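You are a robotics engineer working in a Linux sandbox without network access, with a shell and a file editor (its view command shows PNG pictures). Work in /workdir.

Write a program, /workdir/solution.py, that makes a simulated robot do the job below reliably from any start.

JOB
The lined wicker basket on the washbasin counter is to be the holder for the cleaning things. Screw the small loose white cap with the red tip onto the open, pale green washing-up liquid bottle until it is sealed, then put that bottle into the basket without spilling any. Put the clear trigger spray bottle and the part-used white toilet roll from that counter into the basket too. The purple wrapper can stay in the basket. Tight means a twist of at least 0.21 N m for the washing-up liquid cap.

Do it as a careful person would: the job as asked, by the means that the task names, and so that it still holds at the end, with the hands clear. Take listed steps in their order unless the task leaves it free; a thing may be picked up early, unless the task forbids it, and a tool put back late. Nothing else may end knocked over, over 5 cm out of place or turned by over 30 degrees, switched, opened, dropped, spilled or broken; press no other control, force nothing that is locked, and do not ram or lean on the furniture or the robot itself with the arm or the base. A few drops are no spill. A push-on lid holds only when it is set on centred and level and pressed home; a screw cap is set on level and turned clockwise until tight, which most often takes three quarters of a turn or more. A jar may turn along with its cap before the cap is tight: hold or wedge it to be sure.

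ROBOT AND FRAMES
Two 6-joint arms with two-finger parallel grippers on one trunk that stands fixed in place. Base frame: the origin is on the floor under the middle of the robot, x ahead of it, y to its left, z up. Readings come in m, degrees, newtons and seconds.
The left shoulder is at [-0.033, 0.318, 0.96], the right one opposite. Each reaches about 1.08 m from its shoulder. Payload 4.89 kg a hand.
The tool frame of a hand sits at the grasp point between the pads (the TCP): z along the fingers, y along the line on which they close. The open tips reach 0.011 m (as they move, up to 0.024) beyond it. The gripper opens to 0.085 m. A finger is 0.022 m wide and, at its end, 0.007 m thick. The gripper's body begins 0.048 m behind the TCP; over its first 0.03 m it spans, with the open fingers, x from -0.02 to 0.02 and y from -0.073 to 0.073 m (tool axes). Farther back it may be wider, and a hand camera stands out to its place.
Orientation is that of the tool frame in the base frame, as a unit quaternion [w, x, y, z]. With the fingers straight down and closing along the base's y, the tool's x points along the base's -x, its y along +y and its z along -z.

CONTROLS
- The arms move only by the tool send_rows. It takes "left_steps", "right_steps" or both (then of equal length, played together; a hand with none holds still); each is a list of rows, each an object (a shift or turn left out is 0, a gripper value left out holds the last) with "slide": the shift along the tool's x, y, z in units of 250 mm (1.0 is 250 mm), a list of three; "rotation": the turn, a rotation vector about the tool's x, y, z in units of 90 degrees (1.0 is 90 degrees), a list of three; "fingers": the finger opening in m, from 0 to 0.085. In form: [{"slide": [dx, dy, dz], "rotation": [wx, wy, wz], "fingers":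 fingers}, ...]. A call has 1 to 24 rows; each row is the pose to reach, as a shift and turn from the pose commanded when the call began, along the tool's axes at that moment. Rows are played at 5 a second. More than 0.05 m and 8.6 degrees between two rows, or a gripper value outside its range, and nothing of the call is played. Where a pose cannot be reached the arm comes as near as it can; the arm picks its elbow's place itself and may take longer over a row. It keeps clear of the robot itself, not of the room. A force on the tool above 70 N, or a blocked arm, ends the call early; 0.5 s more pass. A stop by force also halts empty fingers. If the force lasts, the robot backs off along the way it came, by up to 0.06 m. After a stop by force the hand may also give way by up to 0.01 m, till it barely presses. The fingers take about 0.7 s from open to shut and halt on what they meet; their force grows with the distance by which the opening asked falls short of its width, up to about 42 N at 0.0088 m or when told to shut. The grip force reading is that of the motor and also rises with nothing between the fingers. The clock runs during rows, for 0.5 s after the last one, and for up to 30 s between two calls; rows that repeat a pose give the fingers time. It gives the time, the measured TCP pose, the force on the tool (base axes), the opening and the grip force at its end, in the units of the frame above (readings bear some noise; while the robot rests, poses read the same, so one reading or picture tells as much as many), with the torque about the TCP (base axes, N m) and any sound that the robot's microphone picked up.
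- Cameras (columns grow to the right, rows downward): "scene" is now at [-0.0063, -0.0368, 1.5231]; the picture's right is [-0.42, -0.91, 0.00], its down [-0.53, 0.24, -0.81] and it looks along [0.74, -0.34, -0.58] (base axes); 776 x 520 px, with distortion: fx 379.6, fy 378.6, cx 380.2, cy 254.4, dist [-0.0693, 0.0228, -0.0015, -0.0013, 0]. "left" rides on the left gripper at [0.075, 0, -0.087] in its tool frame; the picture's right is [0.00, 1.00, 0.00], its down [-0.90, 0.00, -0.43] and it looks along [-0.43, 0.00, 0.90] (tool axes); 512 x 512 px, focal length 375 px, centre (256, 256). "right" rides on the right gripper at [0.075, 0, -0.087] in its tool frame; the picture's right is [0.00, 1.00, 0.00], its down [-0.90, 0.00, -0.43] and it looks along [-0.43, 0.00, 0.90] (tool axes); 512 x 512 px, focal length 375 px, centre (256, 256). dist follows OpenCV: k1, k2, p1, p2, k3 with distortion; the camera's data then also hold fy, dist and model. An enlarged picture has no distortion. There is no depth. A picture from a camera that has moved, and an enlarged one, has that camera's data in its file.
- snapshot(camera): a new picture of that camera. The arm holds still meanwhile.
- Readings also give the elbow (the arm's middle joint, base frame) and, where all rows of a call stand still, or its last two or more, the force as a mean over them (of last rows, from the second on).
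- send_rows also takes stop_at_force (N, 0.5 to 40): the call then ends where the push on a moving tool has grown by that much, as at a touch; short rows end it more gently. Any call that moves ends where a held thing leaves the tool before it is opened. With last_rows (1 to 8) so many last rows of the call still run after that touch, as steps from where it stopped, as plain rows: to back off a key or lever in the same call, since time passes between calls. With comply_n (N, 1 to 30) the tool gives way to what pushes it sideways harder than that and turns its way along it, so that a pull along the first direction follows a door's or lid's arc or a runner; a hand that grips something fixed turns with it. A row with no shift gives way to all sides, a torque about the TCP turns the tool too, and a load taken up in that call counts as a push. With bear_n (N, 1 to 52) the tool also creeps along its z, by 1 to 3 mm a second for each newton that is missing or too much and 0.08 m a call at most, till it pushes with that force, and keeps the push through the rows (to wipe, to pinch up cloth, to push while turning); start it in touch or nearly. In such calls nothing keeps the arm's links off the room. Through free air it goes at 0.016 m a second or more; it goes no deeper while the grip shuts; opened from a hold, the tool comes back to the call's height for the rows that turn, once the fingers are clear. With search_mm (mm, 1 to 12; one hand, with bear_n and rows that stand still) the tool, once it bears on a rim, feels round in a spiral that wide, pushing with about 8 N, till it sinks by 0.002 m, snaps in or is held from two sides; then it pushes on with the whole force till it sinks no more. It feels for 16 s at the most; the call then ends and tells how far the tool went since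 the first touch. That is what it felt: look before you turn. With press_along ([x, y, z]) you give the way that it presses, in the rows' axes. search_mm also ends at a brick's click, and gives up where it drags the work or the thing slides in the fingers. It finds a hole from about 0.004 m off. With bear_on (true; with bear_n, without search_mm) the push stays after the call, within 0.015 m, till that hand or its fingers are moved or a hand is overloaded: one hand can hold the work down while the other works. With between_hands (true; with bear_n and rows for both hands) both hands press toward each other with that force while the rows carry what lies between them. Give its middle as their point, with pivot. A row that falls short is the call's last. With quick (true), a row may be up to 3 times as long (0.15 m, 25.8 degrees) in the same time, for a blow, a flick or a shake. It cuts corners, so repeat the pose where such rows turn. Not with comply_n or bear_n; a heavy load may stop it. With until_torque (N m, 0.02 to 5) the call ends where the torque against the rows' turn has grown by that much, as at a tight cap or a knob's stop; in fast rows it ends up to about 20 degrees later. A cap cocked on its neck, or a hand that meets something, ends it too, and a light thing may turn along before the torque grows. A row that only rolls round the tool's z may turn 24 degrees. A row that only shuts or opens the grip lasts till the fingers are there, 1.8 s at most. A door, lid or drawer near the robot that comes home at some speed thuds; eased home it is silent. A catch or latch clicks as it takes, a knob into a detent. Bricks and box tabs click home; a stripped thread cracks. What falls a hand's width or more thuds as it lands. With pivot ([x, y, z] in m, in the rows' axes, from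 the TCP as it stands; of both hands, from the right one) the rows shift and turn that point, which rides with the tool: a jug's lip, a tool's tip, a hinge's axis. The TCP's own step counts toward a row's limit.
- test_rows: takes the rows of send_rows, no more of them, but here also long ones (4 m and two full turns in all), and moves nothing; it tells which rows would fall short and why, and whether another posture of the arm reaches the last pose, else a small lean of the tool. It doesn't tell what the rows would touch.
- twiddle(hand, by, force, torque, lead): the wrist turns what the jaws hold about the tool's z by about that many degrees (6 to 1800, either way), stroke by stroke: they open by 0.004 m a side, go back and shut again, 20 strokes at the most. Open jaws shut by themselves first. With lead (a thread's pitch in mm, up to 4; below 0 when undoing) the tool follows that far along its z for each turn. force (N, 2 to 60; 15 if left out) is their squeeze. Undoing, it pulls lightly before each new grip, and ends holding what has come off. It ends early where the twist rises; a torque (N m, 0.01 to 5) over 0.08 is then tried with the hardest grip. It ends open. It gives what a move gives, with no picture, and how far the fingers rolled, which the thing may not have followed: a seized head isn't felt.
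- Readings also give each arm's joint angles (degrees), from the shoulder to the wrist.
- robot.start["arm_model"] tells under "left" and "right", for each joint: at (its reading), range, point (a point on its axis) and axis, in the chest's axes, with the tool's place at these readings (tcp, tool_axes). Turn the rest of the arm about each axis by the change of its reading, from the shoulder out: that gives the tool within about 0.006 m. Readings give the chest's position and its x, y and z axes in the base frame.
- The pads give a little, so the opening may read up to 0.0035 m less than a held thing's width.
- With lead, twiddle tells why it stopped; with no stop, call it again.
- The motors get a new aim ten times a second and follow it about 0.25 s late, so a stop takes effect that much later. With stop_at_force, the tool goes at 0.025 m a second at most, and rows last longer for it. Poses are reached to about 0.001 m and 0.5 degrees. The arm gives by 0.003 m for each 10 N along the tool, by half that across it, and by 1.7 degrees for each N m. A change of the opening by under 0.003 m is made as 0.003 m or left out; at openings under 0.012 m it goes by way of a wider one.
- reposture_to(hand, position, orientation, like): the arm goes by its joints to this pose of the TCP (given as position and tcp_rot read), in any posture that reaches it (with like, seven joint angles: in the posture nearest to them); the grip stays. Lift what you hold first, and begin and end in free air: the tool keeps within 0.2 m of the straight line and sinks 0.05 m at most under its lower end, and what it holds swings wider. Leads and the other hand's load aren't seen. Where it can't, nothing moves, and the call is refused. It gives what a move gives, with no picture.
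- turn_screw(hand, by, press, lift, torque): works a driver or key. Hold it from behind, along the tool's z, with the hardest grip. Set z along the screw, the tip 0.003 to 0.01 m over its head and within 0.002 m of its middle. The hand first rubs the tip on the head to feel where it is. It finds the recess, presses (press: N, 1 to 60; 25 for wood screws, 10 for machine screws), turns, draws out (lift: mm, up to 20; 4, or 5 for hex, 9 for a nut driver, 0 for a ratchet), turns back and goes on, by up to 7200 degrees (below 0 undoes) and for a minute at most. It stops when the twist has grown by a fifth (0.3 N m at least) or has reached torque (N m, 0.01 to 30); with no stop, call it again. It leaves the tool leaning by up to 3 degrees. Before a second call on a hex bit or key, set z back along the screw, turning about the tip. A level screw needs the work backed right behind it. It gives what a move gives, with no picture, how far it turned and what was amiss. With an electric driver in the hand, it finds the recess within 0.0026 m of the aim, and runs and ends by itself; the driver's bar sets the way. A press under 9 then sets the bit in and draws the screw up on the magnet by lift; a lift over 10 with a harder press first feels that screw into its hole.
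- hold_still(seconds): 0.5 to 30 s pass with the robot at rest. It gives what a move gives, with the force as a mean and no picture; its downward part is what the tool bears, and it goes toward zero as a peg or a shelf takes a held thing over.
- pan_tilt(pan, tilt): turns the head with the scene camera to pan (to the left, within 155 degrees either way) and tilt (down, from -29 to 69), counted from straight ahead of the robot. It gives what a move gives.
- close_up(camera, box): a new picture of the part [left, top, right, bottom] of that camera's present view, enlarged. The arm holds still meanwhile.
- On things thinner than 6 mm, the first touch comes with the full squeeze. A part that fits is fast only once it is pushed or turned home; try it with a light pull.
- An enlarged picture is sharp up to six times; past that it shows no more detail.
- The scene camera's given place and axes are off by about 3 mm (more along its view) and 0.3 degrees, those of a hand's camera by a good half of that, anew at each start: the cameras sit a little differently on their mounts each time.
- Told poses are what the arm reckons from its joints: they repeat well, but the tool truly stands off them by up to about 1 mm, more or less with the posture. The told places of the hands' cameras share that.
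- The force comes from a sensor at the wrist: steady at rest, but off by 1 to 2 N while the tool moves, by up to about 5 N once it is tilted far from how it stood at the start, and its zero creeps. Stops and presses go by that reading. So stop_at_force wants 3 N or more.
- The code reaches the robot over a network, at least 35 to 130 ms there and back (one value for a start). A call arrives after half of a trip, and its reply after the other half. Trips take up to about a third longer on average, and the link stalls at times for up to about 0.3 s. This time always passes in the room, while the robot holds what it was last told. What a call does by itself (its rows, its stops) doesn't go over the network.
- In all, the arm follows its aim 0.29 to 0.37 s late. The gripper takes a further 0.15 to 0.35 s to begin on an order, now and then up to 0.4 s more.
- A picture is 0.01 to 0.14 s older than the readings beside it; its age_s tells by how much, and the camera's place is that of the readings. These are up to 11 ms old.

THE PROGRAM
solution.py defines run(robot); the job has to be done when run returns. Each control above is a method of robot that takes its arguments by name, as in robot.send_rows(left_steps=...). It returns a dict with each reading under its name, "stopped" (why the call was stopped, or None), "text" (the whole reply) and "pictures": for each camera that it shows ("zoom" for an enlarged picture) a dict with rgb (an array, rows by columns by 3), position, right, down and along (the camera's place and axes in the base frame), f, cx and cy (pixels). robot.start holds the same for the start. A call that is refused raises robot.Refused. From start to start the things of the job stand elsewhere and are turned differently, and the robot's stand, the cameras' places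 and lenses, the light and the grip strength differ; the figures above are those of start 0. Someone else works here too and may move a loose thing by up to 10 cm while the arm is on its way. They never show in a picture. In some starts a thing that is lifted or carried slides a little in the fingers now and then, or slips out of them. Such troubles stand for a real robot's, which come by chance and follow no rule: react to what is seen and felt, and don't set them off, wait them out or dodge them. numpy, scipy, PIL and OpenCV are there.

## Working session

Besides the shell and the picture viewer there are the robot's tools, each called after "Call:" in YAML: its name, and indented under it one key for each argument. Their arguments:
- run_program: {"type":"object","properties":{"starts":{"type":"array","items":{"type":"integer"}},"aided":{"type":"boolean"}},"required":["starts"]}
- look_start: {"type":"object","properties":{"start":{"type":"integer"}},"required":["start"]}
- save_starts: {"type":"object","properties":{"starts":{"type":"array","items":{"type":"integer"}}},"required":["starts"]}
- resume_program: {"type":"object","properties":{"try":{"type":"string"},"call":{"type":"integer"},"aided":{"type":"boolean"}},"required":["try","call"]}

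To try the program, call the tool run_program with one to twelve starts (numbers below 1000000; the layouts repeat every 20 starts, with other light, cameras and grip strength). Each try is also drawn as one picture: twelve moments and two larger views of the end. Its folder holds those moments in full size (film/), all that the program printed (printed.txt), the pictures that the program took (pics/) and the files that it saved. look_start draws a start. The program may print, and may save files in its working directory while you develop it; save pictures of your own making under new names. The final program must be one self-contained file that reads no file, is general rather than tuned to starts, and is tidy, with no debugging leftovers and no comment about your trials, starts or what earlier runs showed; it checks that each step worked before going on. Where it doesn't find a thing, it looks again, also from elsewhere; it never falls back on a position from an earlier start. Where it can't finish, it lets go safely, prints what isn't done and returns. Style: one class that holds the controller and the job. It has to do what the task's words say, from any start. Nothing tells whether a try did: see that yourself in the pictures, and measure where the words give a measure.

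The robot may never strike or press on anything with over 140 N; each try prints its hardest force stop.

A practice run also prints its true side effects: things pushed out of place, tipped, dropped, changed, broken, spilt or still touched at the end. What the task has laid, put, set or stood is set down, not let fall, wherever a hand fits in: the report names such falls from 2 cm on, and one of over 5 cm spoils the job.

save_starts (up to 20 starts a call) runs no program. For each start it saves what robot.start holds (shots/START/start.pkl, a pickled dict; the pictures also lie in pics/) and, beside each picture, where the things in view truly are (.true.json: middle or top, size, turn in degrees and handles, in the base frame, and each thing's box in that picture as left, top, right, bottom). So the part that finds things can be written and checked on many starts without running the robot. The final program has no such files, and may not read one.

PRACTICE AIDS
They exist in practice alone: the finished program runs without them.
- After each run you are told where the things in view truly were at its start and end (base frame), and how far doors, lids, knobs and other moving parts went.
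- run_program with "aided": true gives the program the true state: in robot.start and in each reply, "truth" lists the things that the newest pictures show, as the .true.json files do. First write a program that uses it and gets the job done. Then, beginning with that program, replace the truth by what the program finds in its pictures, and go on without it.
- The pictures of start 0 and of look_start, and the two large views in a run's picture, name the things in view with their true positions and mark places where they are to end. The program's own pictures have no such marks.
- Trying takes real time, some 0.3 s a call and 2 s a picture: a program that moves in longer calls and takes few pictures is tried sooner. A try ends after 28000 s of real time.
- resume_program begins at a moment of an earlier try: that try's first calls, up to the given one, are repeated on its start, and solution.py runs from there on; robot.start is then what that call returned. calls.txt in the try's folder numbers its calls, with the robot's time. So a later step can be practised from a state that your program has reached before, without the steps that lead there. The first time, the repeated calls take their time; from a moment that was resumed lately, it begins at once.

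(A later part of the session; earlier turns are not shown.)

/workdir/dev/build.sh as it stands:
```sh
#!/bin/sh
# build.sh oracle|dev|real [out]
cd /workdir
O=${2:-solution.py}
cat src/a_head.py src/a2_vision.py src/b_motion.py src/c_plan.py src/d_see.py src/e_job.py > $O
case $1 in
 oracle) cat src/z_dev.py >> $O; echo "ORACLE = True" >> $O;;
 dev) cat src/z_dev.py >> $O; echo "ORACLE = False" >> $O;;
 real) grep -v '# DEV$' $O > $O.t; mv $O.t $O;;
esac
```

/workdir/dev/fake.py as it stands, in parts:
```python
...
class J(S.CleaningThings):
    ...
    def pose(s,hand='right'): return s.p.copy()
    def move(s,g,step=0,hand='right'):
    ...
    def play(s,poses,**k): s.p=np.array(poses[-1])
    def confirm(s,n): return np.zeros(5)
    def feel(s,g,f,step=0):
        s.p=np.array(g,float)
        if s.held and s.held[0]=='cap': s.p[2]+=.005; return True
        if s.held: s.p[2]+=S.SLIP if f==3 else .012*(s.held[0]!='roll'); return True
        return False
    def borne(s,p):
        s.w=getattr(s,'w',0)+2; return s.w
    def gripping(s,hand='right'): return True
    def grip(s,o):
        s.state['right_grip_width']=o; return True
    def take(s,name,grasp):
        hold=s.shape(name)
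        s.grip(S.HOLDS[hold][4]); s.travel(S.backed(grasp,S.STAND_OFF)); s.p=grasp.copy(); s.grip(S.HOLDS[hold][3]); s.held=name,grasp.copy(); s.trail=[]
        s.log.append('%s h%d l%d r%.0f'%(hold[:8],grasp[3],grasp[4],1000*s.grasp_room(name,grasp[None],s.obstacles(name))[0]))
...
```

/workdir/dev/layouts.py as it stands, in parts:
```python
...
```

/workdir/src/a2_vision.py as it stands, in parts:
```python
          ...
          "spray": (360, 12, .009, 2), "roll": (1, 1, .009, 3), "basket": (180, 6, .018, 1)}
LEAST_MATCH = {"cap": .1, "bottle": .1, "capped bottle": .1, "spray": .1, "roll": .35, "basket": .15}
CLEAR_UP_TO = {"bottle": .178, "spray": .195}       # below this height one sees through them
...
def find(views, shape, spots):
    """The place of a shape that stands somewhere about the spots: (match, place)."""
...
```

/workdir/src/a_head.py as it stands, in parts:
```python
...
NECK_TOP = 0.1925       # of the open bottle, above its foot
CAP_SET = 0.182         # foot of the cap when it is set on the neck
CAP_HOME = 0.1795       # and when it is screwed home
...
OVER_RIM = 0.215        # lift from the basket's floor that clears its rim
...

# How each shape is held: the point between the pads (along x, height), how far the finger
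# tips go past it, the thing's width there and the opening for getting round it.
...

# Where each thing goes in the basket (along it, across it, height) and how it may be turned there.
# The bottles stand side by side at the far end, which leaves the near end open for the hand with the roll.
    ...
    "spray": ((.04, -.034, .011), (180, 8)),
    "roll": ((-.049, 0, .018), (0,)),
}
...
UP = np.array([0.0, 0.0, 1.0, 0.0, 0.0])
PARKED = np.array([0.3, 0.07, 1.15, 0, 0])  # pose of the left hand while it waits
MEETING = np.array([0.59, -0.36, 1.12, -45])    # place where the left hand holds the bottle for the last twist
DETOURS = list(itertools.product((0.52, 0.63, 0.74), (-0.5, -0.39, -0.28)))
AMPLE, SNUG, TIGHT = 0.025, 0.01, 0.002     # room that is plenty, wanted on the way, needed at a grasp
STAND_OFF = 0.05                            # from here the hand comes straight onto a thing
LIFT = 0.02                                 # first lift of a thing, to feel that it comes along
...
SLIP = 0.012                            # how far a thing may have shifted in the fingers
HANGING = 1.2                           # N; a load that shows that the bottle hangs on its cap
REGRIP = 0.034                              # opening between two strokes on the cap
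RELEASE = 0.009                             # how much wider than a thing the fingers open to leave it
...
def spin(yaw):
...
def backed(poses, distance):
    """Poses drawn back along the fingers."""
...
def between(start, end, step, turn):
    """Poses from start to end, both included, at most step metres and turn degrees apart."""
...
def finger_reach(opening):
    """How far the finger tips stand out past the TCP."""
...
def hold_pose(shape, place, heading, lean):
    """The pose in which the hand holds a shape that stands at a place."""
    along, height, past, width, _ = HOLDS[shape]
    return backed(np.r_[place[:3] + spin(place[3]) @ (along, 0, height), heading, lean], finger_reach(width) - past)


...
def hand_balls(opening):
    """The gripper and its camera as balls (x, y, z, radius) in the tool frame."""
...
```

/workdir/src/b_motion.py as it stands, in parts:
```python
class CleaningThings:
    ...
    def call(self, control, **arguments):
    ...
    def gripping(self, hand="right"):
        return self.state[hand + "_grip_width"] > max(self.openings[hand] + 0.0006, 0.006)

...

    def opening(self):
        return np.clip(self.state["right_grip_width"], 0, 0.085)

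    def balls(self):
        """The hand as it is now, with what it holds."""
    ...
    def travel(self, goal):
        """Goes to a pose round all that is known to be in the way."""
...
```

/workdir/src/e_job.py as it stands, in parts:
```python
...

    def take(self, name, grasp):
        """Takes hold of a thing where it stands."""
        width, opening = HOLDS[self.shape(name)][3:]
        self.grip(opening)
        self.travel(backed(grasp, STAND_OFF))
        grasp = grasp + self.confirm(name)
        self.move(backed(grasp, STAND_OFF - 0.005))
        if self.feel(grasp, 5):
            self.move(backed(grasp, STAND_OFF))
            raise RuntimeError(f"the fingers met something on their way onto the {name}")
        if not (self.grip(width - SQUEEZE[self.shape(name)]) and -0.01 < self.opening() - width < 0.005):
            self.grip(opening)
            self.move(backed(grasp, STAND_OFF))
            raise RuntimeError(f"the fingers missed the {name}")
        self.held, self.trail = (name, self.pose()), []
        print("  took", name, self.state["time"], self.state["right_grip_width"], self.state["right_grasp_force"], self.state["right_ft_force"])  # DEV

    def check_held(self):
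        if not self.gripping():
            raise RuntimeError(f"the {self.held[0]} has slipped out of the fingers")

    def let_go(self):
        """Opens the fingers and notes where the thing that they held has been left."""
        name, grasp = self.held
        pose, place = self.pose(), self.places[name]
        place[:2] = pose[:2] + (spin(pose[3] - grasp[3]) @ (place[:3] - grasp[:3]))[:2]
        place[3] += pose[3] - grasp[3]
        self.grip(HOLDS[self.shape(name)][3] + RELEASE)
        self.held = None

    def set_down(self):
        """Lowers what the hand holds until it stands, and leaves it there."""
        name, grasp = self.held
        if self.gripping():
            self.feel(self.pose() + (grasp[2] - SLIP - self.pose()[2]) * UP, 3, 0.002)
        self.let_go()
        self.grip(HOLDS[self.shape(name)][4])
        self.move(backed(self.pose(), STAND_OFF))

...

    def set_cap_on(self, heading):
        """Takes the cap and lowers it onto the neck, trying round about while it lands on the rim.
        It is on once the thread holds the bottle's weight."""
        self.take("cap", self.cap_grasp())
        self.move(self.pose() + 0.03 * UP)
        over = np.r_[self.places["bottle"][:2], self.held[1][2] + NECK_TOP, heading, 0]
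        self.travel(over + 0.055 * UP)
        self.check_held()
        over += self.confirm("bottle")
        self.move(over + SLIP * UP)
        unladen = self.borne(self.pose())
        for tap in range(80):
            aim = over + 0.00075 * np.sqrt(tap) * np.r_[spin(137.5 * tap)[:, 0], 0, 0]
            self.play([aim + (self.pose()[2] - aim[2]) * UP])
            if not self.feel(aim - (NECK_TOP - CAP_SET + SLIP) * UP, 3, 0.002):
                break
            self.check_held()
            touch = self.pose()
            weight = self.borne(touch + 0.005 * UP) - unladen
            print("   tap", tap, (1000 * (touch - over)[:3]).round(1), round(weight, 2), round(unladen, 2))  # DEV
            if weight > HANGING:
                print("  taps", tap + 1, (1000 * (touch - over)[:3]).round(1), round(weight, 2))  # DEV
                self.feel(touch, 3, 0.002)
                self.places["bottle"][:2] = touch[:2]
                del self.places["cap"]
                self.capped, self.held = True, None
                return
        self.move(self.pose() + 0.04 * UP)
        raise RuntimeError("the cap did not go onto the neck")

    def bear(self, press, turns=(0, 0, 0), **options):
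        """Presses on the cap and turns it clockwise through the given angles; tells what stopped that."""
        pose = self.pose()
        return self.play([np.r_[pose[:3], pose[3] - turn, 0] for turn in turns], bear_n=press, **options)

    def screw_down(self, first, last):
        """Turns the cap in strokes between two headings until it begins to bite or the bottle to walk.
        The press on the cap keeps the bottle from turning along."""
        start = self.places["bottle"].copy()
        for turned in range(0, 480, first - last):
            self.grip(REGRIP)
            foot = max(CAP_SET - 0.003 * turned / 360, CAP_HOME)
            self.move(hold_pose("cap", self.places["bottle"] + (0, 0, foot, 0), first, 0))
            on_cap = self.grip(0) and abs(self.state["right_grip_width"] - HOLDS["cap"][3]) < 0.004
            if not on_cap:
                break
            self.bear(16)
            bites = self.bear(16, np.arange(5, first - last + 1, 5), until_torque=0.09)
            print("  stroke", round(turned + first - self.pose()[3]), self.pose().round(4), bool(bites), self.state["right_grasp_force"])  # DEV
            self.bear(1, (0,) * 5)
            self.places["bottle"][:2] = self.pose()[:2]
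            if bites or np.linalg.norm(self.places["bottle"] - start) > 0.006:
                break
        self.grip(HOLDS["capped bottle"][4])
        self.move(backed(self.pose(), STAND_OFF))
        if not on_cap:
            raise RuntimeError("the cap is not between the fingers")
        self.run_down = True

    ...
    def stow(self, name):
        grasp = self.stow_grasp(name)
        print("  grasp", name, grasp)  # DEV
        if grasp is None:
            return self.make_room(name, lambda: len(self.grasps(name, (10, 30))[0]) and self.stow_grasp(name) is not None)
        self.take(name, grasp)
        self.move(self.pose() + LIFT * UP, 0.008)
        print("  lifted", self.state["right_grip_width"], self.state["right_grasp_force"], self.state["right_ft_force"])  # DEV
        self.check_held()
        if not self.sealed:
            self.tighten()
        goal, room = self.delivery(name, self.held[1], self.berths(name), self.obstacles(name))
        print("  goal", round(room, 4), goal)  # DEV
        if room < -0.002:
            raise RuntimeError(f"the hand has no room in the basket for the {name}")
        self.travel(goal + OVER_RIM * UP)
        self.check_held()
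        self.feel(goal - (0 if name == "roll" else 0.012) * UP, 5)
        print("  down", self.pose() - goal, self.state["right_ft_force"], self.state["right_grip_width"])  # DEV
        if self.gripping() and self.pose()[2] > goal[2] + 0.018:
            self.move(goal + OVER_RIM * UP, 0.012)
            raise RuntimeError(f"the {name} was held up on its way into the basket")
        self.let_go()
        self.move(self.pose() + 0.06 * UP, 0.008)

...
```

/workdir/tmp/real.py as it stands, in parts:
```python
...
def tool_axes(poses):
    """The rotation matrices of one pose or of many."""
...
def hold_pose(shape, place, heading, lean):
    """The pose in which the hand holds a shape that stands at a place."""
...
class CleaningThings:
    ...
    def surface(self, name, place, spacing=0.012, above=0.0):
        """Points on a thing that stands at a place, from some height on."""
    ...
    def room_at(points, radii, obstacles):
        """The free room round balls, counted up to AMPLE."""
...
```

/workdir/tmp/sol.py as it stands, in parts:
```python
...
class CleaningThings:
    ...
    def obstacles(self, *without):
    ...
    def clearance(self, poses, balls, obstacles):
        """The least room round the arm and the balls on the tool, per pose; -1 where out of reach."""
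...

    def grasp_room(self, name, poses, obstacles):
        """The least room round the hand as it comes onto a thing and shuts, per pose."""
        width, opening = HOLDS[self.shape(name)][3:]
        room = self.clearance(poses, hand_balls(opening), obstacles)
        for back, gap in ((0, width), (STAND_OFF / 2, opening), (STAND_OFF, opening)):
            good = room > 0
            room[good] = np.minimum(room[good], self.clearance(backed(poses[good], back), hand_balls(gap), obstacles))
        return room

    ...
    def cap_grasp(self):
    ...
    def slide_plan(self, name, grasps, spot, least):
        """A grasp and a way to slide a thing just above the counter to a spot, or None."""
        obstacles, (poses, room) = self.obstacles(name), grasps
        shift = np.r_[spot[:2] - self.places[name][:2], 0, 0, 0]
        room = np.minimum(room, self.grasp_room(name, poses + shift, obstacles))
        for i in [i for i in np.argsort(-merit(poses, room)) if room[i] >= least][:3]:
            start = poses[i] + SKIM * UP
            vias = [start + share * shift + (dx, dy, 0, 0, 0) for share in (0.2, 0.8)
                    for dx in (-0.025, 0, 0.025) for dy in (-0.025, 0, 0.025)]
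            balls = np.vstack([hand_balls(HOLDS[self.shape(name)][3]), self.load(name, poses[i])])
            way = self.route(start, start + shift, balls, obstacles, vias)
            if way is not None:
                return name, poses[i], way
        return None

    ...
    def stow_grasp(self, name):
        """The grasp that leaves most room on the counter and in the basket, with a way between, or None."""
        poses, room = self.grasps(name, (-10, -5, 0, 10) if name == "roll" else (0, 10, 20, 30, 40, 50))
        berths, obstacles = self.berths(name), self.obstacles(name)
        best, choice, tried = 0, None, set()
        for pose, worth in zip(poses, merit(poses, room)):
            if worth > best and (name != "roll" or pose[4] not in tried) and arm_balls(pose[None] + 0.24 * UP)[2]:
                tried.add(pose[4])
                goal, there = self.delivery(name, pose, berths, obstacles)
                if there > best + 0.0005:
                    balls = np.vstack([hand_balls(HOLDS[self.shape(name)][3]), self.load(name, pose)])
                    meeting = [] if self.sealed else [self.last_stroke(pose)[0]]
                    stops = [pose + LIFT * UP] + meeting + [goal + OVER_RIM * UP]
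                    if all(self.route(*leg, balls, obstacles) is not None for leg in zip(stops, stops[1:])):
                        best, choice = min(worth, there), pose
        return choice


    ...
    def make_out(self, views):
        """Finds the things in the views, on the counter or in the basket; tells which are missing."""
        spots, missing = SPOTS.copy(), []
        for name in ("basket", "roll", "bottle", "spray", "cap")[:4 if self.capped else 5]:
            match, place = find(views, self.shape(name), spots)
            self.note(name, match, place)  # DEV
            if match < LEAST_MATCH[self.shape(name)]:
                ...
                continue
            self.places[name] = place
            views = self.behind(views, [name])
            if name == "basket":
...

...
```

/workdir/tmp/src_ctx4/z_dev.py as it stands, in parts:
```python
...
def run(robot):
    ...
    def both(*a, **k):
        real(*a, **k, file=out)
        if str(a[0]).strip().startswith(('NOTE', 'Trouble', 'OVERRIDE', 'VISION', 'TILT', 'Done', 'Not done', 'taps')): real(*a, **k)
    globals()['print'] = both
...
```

```bash
cd /workdir && python - <<'EOF'
import re
def sub(f,a,b,n=1):
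    s=open(f).read(); assert s.count(a)==n,(f,a,s.count(a)); open(f,'w').write(s.replace(a,b))
def span(f,a,b,new):
    s=open(f).read(); i=s.index(a); j=s.index(b,i); open(f,'w').write(s[:i]+new+s[j:])
H='src/a_head.py'
span(H,'# How each shape is held','# Where each thing goes','''# Where each shape is held: the point between the pads (along its x, to the hand's left, height)
# and how far the finger tips go past it.  The roll is taken by its wall, the open bottle by its neck.
HOLDS = {
    "cap": (0, 0, .009, .007),
    "bottle": (0, 0, .1875, .005),
    "capped bottle": (0, 0, CAP_HOME + .009, .007),
    "spray": (.004, 0, .248, .012),
    "roll": (0, -.0275, .087, .009),
}
# Its width there, the opening for getting round it and the opening asked for in the grip.
WIDTH = {"cap": .025, "bottle": .0194, "capped bottle": .025, "spray": .029, "roll": .014}
OPEN = {"cap": .045, "bottle": .036, "capped bottle": .04, "spray": .05, "roll": .034}
SHUT = {"cap": 0, "bottle": .008, "capped bottle": 0, "spray": 0, "roll": .007}

''')
sub(H,'''    along, height, past, width, _ = HOLDS[shape]
    return backed(np.r_[place[:3] + spin(place[3]) @ (along, 0, height), heading, lean], finger_reach(width) - past)
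''','''    along, aside, height, past = HOLDS[shape]
    point = place[:3] + spin(place[3]) @ (along, 0, height) + spin(heading) @ (0, aside, 0)
    return backed(np.r_[point, heading, lean], finger_reach(WIDTH[shape]) - past)
''')
sub(H,'"roll": ((-.049, 0, .018), (0,)),','"roll": ((-.049, .026, .011), (0,)),')
sub(H,'MEETING = np.array([0.59, -0.36, 1.12, -45])','MEETING = np.array([0.59, -0.36, 1.15, -45])')
sub(H,'HANGING = 1.2                           # N; a load that shows that the bottle hangs on its cap\n','BOTTLE_WEIGHT = 2.1                     # N\n')
sub('src/a2_vision.py','"capped bottle": .1, "spray": .1, "roll": .35','"capped bottle": .17, "spray": .1, "roll": .35')
sub('src/b_motion.py','self.openings[hand] + 0.0006, 0.006)','self.openings[hand] + 0.0015, 0.006)')
span('src/b_motion.py','\n    def borne','\n    def opening','')
C='src/c_plan.py'
sub(C,'width, opening = HOLDS[self.shape(name)][3:]','width, opening = WIDTH[self.shape(name)], OPEN[self.shape(name)]')
sub(C,'hand_balls(HOLDS[self.shape(name)][3])','hand_balls(WIDTH[self.shape(name)])',2)
sub(C,'HOLDS[self.shape(name)][3] + RELEASE','WIDTH[self.shape(name)] + RELEASE')
sub(C,'    def grasp_room(','''    def above(self, grasp, balls, obstacles):
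        """The pose straight over a grasp that lifts a thing clear of its neighbours, or the highest with room."""
        poses = between(grasp + LIFT * UP, grasp + OVER_RIM * UP, 0.01, 5)
        room = self.clearance(poses, balls, obstacles)
        return poses[np.argmax(np.r_[room[1:], -1] < min(room[0], SNUG) - 0.001)]

    def grasp_room(''')
sub(C,'stops = [pose + LIFT * UP] + meeting','stops = [self.above(pose, balls, obstacles)] + meeting')
D='src/d_see.py'
sub(D,'''        for name in ("basket", "roll", "bottle", "spray", "cap")[:4 if self.capped else 5]:
''','''        for name in ("basket", "roll", "bottle", "spray", "cap"):
            if name == "bottle" and self.capped and not self.run_down:
                self.capped = find(views, "capped bottle", spots)[0] > LEAST_MATCH["capped bottle"]
            if name == "cap" and self.capped:
                break
''')
sub(D,'''            self.places[name] = place
        elif''','''            self.places[name] = (before + place) / 2
        elif''')
E='src/e_job.py'
span(E,'    def take(','    def check_held','''    def take(self, name, grasp):
        """Takes hold of a thing where it stands."""
        shape = self.shape(name)
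        self.grip(OPEN[shape])
        self.travel(backed(grasp, STAND_OFF))
        grasp = grasp + self.confirm(name)
        self.move(backed(grasp, STAND_OFF - 0.005))
        if self.feel(grasp, 5):
            self.move(backed(grasp, STAND_OFF))
            raise RuntimeError(f"the fingers met something on their way onto the {name}")
        if not (self.grip(SHUT[shape]) and -0.01 < self.opening() - WIDTH[shape] < 0.005):
            self.grip(OPEN[shape])
            self.move(backed(grasp, STAND_OFF))
            raise RuntimeError(f"the fingers missed the {name}")
        self.held, self.trail = (name, self.pose()), []
        print("  took", name, self.state["time"], self.state["right_grip_width"], self.state["right_grasp_force"], self.state["right_ft_force"])  # DEV

    def lift(self):
        """Raises what the hand has just taken straight up, gently at first."""
        name, grasp = self.held
        self.move(grasp + LIFT * UP, 0.008)
        self.check_held()
        self.trail.append(self.pose())
        self.move(self.above(grasp, self.balls(), self.obstacles(name)), 0.018)
        self.check_held()

''')
sub(E,'HOLDS[self.shape(name)][3] + RELEASE','WIDTH[self.shape(name)] + RELEASE')
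sub(E,'HOLDS[self.shape(name)][4]','OPEN[self.shape(name)]')
sub(E,'abs(self.state["right_grip_width"] - HOLDS["cap"][3])','abs(self.opening() - WIDTH["cap"])')
sub(E,'HOLDS["capped bottle"][4]','OPEN["capped bottle"]')
span(E,'    def set_cap_on','    def bear(','''    def tap(self, aim):
        """Lowers the cap until it lands and raises it a little.  Tells how low it got and what then hung on it,
        in units that make each grow by one when the cap gets past the rim and the thread catches."""
        self.play([aim + (self.pose()[2] - aim[2]) * UP])
        if not self.feel(aim - (NECK_TOP - CAP_SET + SLIP) * UP, 3, 0.002):
            return None
        self.check_held()
        landing = self.pose()
        self.play([landing + 0.005 * UP])
        force = self.call("hold_still", seconds=1)["right_ft_force"][2]
        print("   tap", (1000 * (landing - aim)[:3]).round(1), force)  # DEV
        return -np.array([landing[2] / (NECK_TOP - CAP_SET), force / BOTTLE_WEIGHT])

    def set_cap_on(self, heading):
        """Takes the cap, feels the rim of the neck with it and tries round about until it goes past that."""
        self.take("cap", self.cap_grasp())
        self.lift()
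        over = np.r_[self.places["bottle"][:2], self.held[1][2] + NECK_TOP, heading, 0]
        self.travel(over + 0.055 * UP)
        self.check_held()
        over += self.confirm("bottle")
        self.move(over + SLIP * UP)
        rim = []
        for reach, bearing in [(0.007, heading)] + [(0.00075 * np.sqrt(n), 137.5 * n) for n in range(100)]:
            felt = self.tap(over + reach * np.r_[spin(bearing)[:, 0], 0, 0])
            if felt is None:
                break
            if rim and sum(felt - np.median(rim[-3:], 0)) > 1.1:
                print("  taps", len(rim), (felt - np.median(rim[-3:], 0)).round(2), "spread", np.ptp(rim, axis=0).round(2))  # DEV
                self.feel(self.pose() - SLIP * UP, 3, 0.002)
                self.places["bottle"][:2] = self.pose()[:2]
                del self.places["cap"]
                self.capped, self.held = True, None
                return
            rim.append(felt)
        self.move(self.pose() + 0.04 * UP)
        raise RuntimeError("the cap did not go onto the neck")

''')
sub(E,'''        self.move(self.pose() + LIFT * UP, 0.008)
        print("  lifted", self.state["right_grip_width"], self.state["right_grasp_force"], self.state["right_ft_force"])  # DEV
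        self.check_held()
''','''        self.lift()
        print("  lifted", (self.pose() - self.held[1])[2].round(3), self.state["right_grip_width"], self.state["right_grasp_force"], self.state["right_ft_force"])  # DEV
''')
sub(E,'goal - (0 if name == "roll" else 0.012) * UP','goal - SLIP * UP')
sub(E,'goal[2] + 0.018','goal[2] + 2 * SLIP')
F='dev/fake.py'
sub(F,'S.HOLDS[hold][4]','S.OPEN[hold]'); sub(F,'S.HOLDS[hold][3]','S.WIDTH[hold]')
sub(F,"    def borne(s,p):\n        s.w=getattr(s,'w',0)+2; return s.w\n","    def tap(s,p):\n        s.p=p+.003*S.UP; s.w=getattr(s,'w',0)+2; return np.ones(2)*s.w\n    def lift(s):\n        super().lift(); s.log[-1]+=' up%.0f'%(100*(s.p-s.held[1])[2])\n")
sub(F,".012*(s.held[0]!='roll')","S.SLIP")
EOF
dev/build.sh dev tmp/sol.py && dev/build.sh dev && (python dev/fake.py 0 1 2 3 4 5 6 7 8 9 & python dev/fake.py 10 11 12 13 14 15 16 17 18 19; wait) 2>&1 | tail -30 | cut -c1-280 | sed 's/ at \[[^]]*\]//g'
```

```text
0 7s OK cap h-10 l0 r16 up21 | arc 50..-40 | capped b h10 l20 r22 up22 m95>h-30 r16 | spray h5 l30 r25 up22>h8 r25 | roll h30 l10 r17 up21>h-3 r4 
10 7s OK cap h-40 l0 r20 up21 | arc 110..20 | capped b h-40 l30 r18 up22 m45>h90 r25 | spray h14 l30 r25 up22>h0 r25 | roll h0 l0 r17 up21>h72 r4 
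11 9s OK bottle h0 l10 r22>h0 r21 | cap h-30 l0 r9 up21 | arc 50..-40 | capped b h-40 l20 r17 up22 m4>h40 r18 | spray h18 l30 r25 up21>h1 r25 | roll h0 l0 r16 up21>h73 r4 
12 8s OK cap h-50 l0 r15 up21 | arc 110..20 | capped b h-40 l30 r18 up22 m45>h90 r25 | spray h14 l30 r25 up22>h0 r25 | roll h0 l0 r23 up21>h71 r4 
13 7s OK cap h50 l0 r10 up21 | arc 110..20 | capped b h-40 l30 r18 up22 m45>h90 r25 | spray h14 l30 r25 up22>h0 r25 | roll h0 l0 r25 up21>h72 r4 
14 7s OK bottle h-20 l20 r15>h-20 r14 | cap h-40 l0 r17 up21 | arc 50..-40 | capped b h-60 l30 r17 up22 m-20>h25 r18 | spray h-65 l30 r25 up20>h8 r25 | roll h0 l0 r21 up21>h72 r4 
15 7s OK cap h30 l0 r6 up21 | arc 110..20 | capped b h-40 l30 r18 up22 m45>h88 r25 | spray h14 l30 r25 up22>h8 r25 | roll h0 l0 r25 up21>h80 r4 
1 38s OK spray h75 l0 r25>h75 r25 | bottle h20 l20 r9>h20 r10 | cap h100 l0 r18 up21 | arc 50..-40 | capped b h-10 l30 r10 up22 m33>h78 r19 | spray h75 l40 r19 up22>h0 r25 | roll h0 l0 r25 up21>h71 r4 
16 7s OK cap h-50 l0 r20 up21 | arc 110..20 | capped b h-40 l30 r18 up22 m45>h90 r25 | spray h14 l30 r25 up22>h10 r25 | roll h0 l0 r25 up21>h83 r4 
17 6s OK cap h130 l0 r12 up21 | arc 110..20 | capped b h-50 l20 r19 up22 m35>h-9 r25 | spray h14 l50 r25 up22>h99 r25 | roll h0 l0 r25 up21>h-16 r4 
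2 16s OK spray h14 l0 r25>h14 r25 | bottle h-30 l20 r10>h-30 r15 | cap h-40 l0 r19 up21 | arc 50..0 | capped b h-30 l30 r17 up22 m34>h80 r25 | spray h14 l40 r25 up22>h11 r25 | roll h0 l0 r25 up21>h84 r4 
18 8s OK cap h-60 l0 r9 up21 | arc 110..20 | capped b h-40 l30 r18 up22 m45>h90 r25 | spray h14 l30 r25 up22>h0 r25 | roll h0 l0 r25 up21>h71 r4 
3 6s OK cap h-10 l0 r16 up21 | arc 50..-40 | capped b h-50 l30 r18 up22 m35>h65 r25 | spray h-8 l40 r25 up22>h3 r25 | roll h0 l0 r25 up21>h67 r4 
19 10s OK bottle h0 l20 r18>h0 r25 | cap h50 l0 r5 up21 | arc 50..-40 | capped b h20 l20 r25 up22 m100>h-25 r17 | spray h-8 l30 r25 up22>h0 r25 | roll h0 l0 r25 up21>h69 r4 
4 8s OK cap h30 l0 r6 up21 | arc 50..-40 | capped b h-60 l30 r25 up22 m60>h95 r25 | spray h14 l20 r25 up19>h0 r25 | roll h0 l0 r25 up21>h72 r4 
5 7s OK cap h-40 l0 r19 up21 | arc 110..20 | capped b h-40 l30 r18 up22 m45>h90 r25 | spray h14 l30 r25 up22>h0 r25 | roll h40 l0 r16 up21>h72 r4 
6 17s OK spray h14 l0 r25>h14 r25 | bottle h-30 l20 r15>h-30 r14 | cap h50 l0 r10 up21 | arc 50..-20 | capped b h-40 l20 r19 up22 m3>h25 r18 | spray h14 l30 r25 up22>h-13 r25 | roll h0 l0 r25 up21>h59 r4 
7 10s OK cap h50 l0 r13 up21 | arc 50..-40 | capped b h-10 l20 r18 up22 m129>h-2 r17 | spray h-15 l30 r25 up22>h12 r25 | roll h0 l0 r25 up21>h75 r4 
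8 7s OK cap h-40 l0 r21 up21 | arc 110..20 | capped b h-60 l30 r20 up22 m25>h63 r22 | spray h14 l40 r25 up22>h3 r25 | roll h0 l0 r25 up21>h76 r4 
9 10s OK spray h14 l0 r25>h14 r25 | bottle h-30 l20 r9>h-30 r15 | cap h-40 l0 r8 up21 | arc 50..0 | capped b h-60 l40 r18 up22 m58>h93 r6 | spray h14 l30 r25 up22>h0 r25 | roll h0 l0 r25 up21>h73 r4 
```

```bash
cd /workdir && cat > tmp/rb.py <<'EOF'
import sys; sys.path.insert(0,'dev'); sys.path.insert(0,'tmp')
from fake import *
P={'basket':np.array([.707,-.226,S.COUNTER,0.]),'bottle':np.array([.754,-.188,.859,0]),'spray':np.array([.753,-.26,.859,180.])}
for nm,sp in (('180',180.),('8',8.)):
  P['spray']=np.array([.747+(.007 if sp==180 else -.007),-.26,.859,sp])
  j=J(dict(P)); j.capped=True; obs=j.obstacles()
  for aside,height in ((-.0275,.087),(.0275,.087)):
    S.HOLDS['roll']=(0,aside,height,.009)
    res=[]
    for a in (-.055,-.05,-.045,-.04,-.03):
      for c in np.arange(-.03,.031,.01):
        pl=np.r_[P['basket'][:3]+(a,c,.011),0]
        own=j.room_at(j.surface('roll',pl,above=.012),0,obs).min()
        if own<.002: continue
        poses=np.array([S.hold_pose('roll',pl,h,l) for h in range(-170,171,10) for l in (-10,-5,0,5,10)])
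        b=S.hand_balls(.023); room=np.full(len(poses),1.)
        for rise in (0,.025,.05,.1,.215):
            g=room>0; room[g]=np.minimum(room[g],j.clearance(poses[g]+rise*S.UP,b,obs))
        i=room.argmax(); res.append((round(1000*min(room[i],own+.004),1),a,round(c,3),round(1000*own,1),round(1000*room[i],1),poses[i,3],poses[i,4]))
    print(nm,aside); [print('  ',*r) for r in sorted(res)[::-1][:5]]
EOF
python tmp/rb.py
```

```text
180 -0.0275
   5.7 -0.055 0.03 5.9 5.7 0.0 5.0
   4.1 -0.045 0.03 8.2 4.1 0.0 10.0
   4.0 -0.05 0.03 8.2 4.0 70.0 0.0
   4.0 -0.055 0.02 5.9 4.0 0.0 5.0
   3.8 -0.045 0.02 15.7 3.8 0.0 10.0
180 0.0275
   5.7 -0.055 -0.03 5.9 5.7 0.0 5.0
   4.1 -0.045 -0.03 5.2 4.1 0.0 10.0
   4.0 -0.055 -0.02 5.9 4.0 0.0 5.0
   3.8 -0.045 -0.02 6.9 3.8 0.0 10.0
   3.1 -0.05 -0.02 10.7 3.1 10.0 5.0
8 -0.0275
   5.7 -0.055 0.03 5.9 5.7 0.0 5.0
   4.1 -0.045 0.03 8.2 4.1 0.0 10.0
   4.0 -0.05 0.03 8.2 4.0 70.0 0.0
   4.0 -0.055 0.02 5.9 4.0 0.0 5.0
   3.8 -0.045 0.02 15.7 3.8 0.0 10.0
8 0.0275
   5.7 -0.055 -0.03 5.9 5.7 0.0 5.0
   4.1 -0.045 -0.03 7.4 4.1 0.0 10.0
   4.0 -0.055 -0.02 5.9 4.0 0.0 5.0
   3.8 -0.045 -0.02 9.0 3.8 0.0 10.0
   3.1 -0.05 -0.02 10.7 3.1 10.0 5.0
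```

```bash
cd /workdir && cat > tmp/rb.py <<'EOF'
import sys; sys.path.insert(0,'dev'); sys.path.insert(0,'tmp')
from fake import *
P={'basket':np.array([.707,-.226,S.COUNTER,0.]),'bottle':np.array([.754,-.188,.859,0]),'spray':np.array([.747,-.26,.859,180.])}
j=J(dict(P)); j.capped=True; obs=j.obstacles()
for height in (.087,.092,.098):
    S.HOLDS['roll']=(0,-.0275,height,.009)
    res=[]
    for a in (-.058,-.052,-.046,-.04,-.03):
      for c in np.arange(-.012,.037,.006):
        pl=np.r_[P['basket'][:3]+(a,c,.011),0]
        own=j.room_at(j.surface('roll',pl,above=.012),0,obs).min()
        if own<.002: continue
        poses=np.array([S.hold_pose('roll',pl,h,l) for h in range(-30,121,6) for l in (-15,-10,-5,0,5,10,15)])
        b=S.hand_balls(.023); room=np.full(len(poses),1.)
        for rise in (0,.025,.05,.1,.215):
            g=room>0; room[g]=np.minimum(room[g],j.clearance(poses[g]+rise*S.UP,b,obs))
        i=room.argmax()
        pts=b[:,:3]@S.tool_axes(poses[i]).T+poses[i,:3]; r=j.room_at(pts,b[:,3],obs); k=r.argmin()
        res.append((round(1000*min(room[i],own+.004),1),a,round(c,3),round(1000*own,1),round(1000*room[i],1),poses[i,3],poses[i,4],b[k],pts[k]-P['basket'][:3]))
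    print(height); [print('  ',*r) for r in sorted(res,key=lambda r:-r[0])[:5]]
EOF
python tmp/rb.py
```

```text
0.087
   4.8 -0.052 0.024 8.8 4.8 -12.0 5.0 [ 0.025  0.    -0.094  0.013] [-0.091  0.004  0.205]
   4.8 -0.052 0.03 8.1 4.8 -12.0 5.0 [ 0.025  0.    -0.094  0.013] [-0.091  0.01   0.205]
   4.7 -0.058 0.024 3.2 4.7 6.0 5.0 [ 0.073 -0.007 -0.083  0.009] [-0.135 -0.019  0.19 ]
   4.7 -0.058 0.03 3.2 4.7 6.0 5.0 [ 0.073 -0.007 -0.083  0.009] [-0.135 -0.013  0.19 ]
   4.1 -0.046 0.024 14.2 4.1 0.0 10.0 [ 0.025  0.    -0.094  0.013] [-0.09  -0.004  0.202]
0.092
   6.9 -0.058 0.024 3.2 6.9 0.0 5.0 [ 0.025  0.    -0.094  0.013] [-0.092 -0.004  0.21 ]
   6.9 -0.058 0.03 3.2 6.9 0.0 5.0 [ 0.025  0.    -0.094  0.013] [-0.092  0.003  0.21 ]
   6.0 -0.052 0.03 8.1 6.0 72.0 0.0 [-0.006 -0.048 -0.048  0.007] [0.022 0.013 0.167]
   5.9 -0.058 0.018 3.3 5.9 78.0 -5.0 [-0.042  0.004 -0.086  0.013] [-0.024  0.063  0.201]
   5.9 -0.052 0.036 2.6 5.9 66.0 0.0 [ 0.006 -0.059 -0.069  0.008] [ 0.024 -0.005  0.188]
0.098
   7.2 -0.058 0.024 3.2 8.4 -6.0 5.0 [ 0.025  0.    -0.094  0.013] [-0.095  0.     0.216]
   7.2 -0.058 0.03 3.2 9.1 0.0 5.0 [ 0.006  0.059 -0.069  0.008] [-0.072  0.061  0.193]
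   7.1 -0.052 0.024 8.8 7.1 72.0 -5.0 [-0.006 -0.048 -0.048  0.007] [0.024 0.012 0.172]
   7.0 -0.052 0.03 8.1 7.0 72.0 0.0 [-0.006 -0.043 -0.037  0.007] [0.017 0.015 0.162]
   6.8 -0.058 0.018 3.3 6.8 78.0 -5.0 [ 0.006  0.059 -0.069  0.008] [-0.089  0.025  0.194]
```

```bash
cd /workdir && sed -i 's/"roll": (0, -.0275, .087, .009)/"roll": (0, -.0275, .092, .009)/; s/"roll": ((-.049, .026, .011), (0,))/"roll": ((-.053, .027, .011), (0,))/' src/a_head.py && sed -i 's/(-10, -5, 0, 10) if name == "roll"/(-5, 0, 5, 10) if name == "roll"/' src/c_plan.py && dev/build.sh dev tmp/sol.py && dev/build.sh dev && (python dev/fake.py 0 3 4 5 7 8 & python dev/fake.py 10 15 16 17 18 19; wait) 2>&1 | sed 's/^\([0-9]* [0-9]*s [A-Z]*\).*| roll/\1 roll/'
```

```text
0 7s OK roll h40 l5 r16 up21>h-1 r7 
10 7s OK roll h0 l5 r18 up21>h0 r7 
3 6s OK roll h0 l0 r25 up22>h67 r7 
15 8s OK roll h0 l0 r25 up22>h80 r7 
4 8s OK roll h0 l0 r25 up22>h72 r7 
16 8s OK roll h0 l5 r25 up21>h11 r7 
5 7s OK roll h30 l5 r18 up21>h-2 r7 
17 6s OK roll h0 l0 r25 up22>h-20 r8 
18 7s OK roll h0 l0 r25 up22>h71 r7 
7 9s OK roll h0 l0 r25 up22>h75 r7 
19 8s OK roll h0 l5 r25 up21>h1 r7 
8 7s OK roll h0 l5 r25 up21>h4 r7 
```

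```bash
cd /workdir && sed -i "s/'VISION', 'TILT', 'Done'/'VISION', 'Done'/; s/startswith(('NOTE', 'Trouble', /startswith(('NOTE', 'Trouble:', /" src/z_dev.py && dev/build.sh dev
```

```text
(no output)
```

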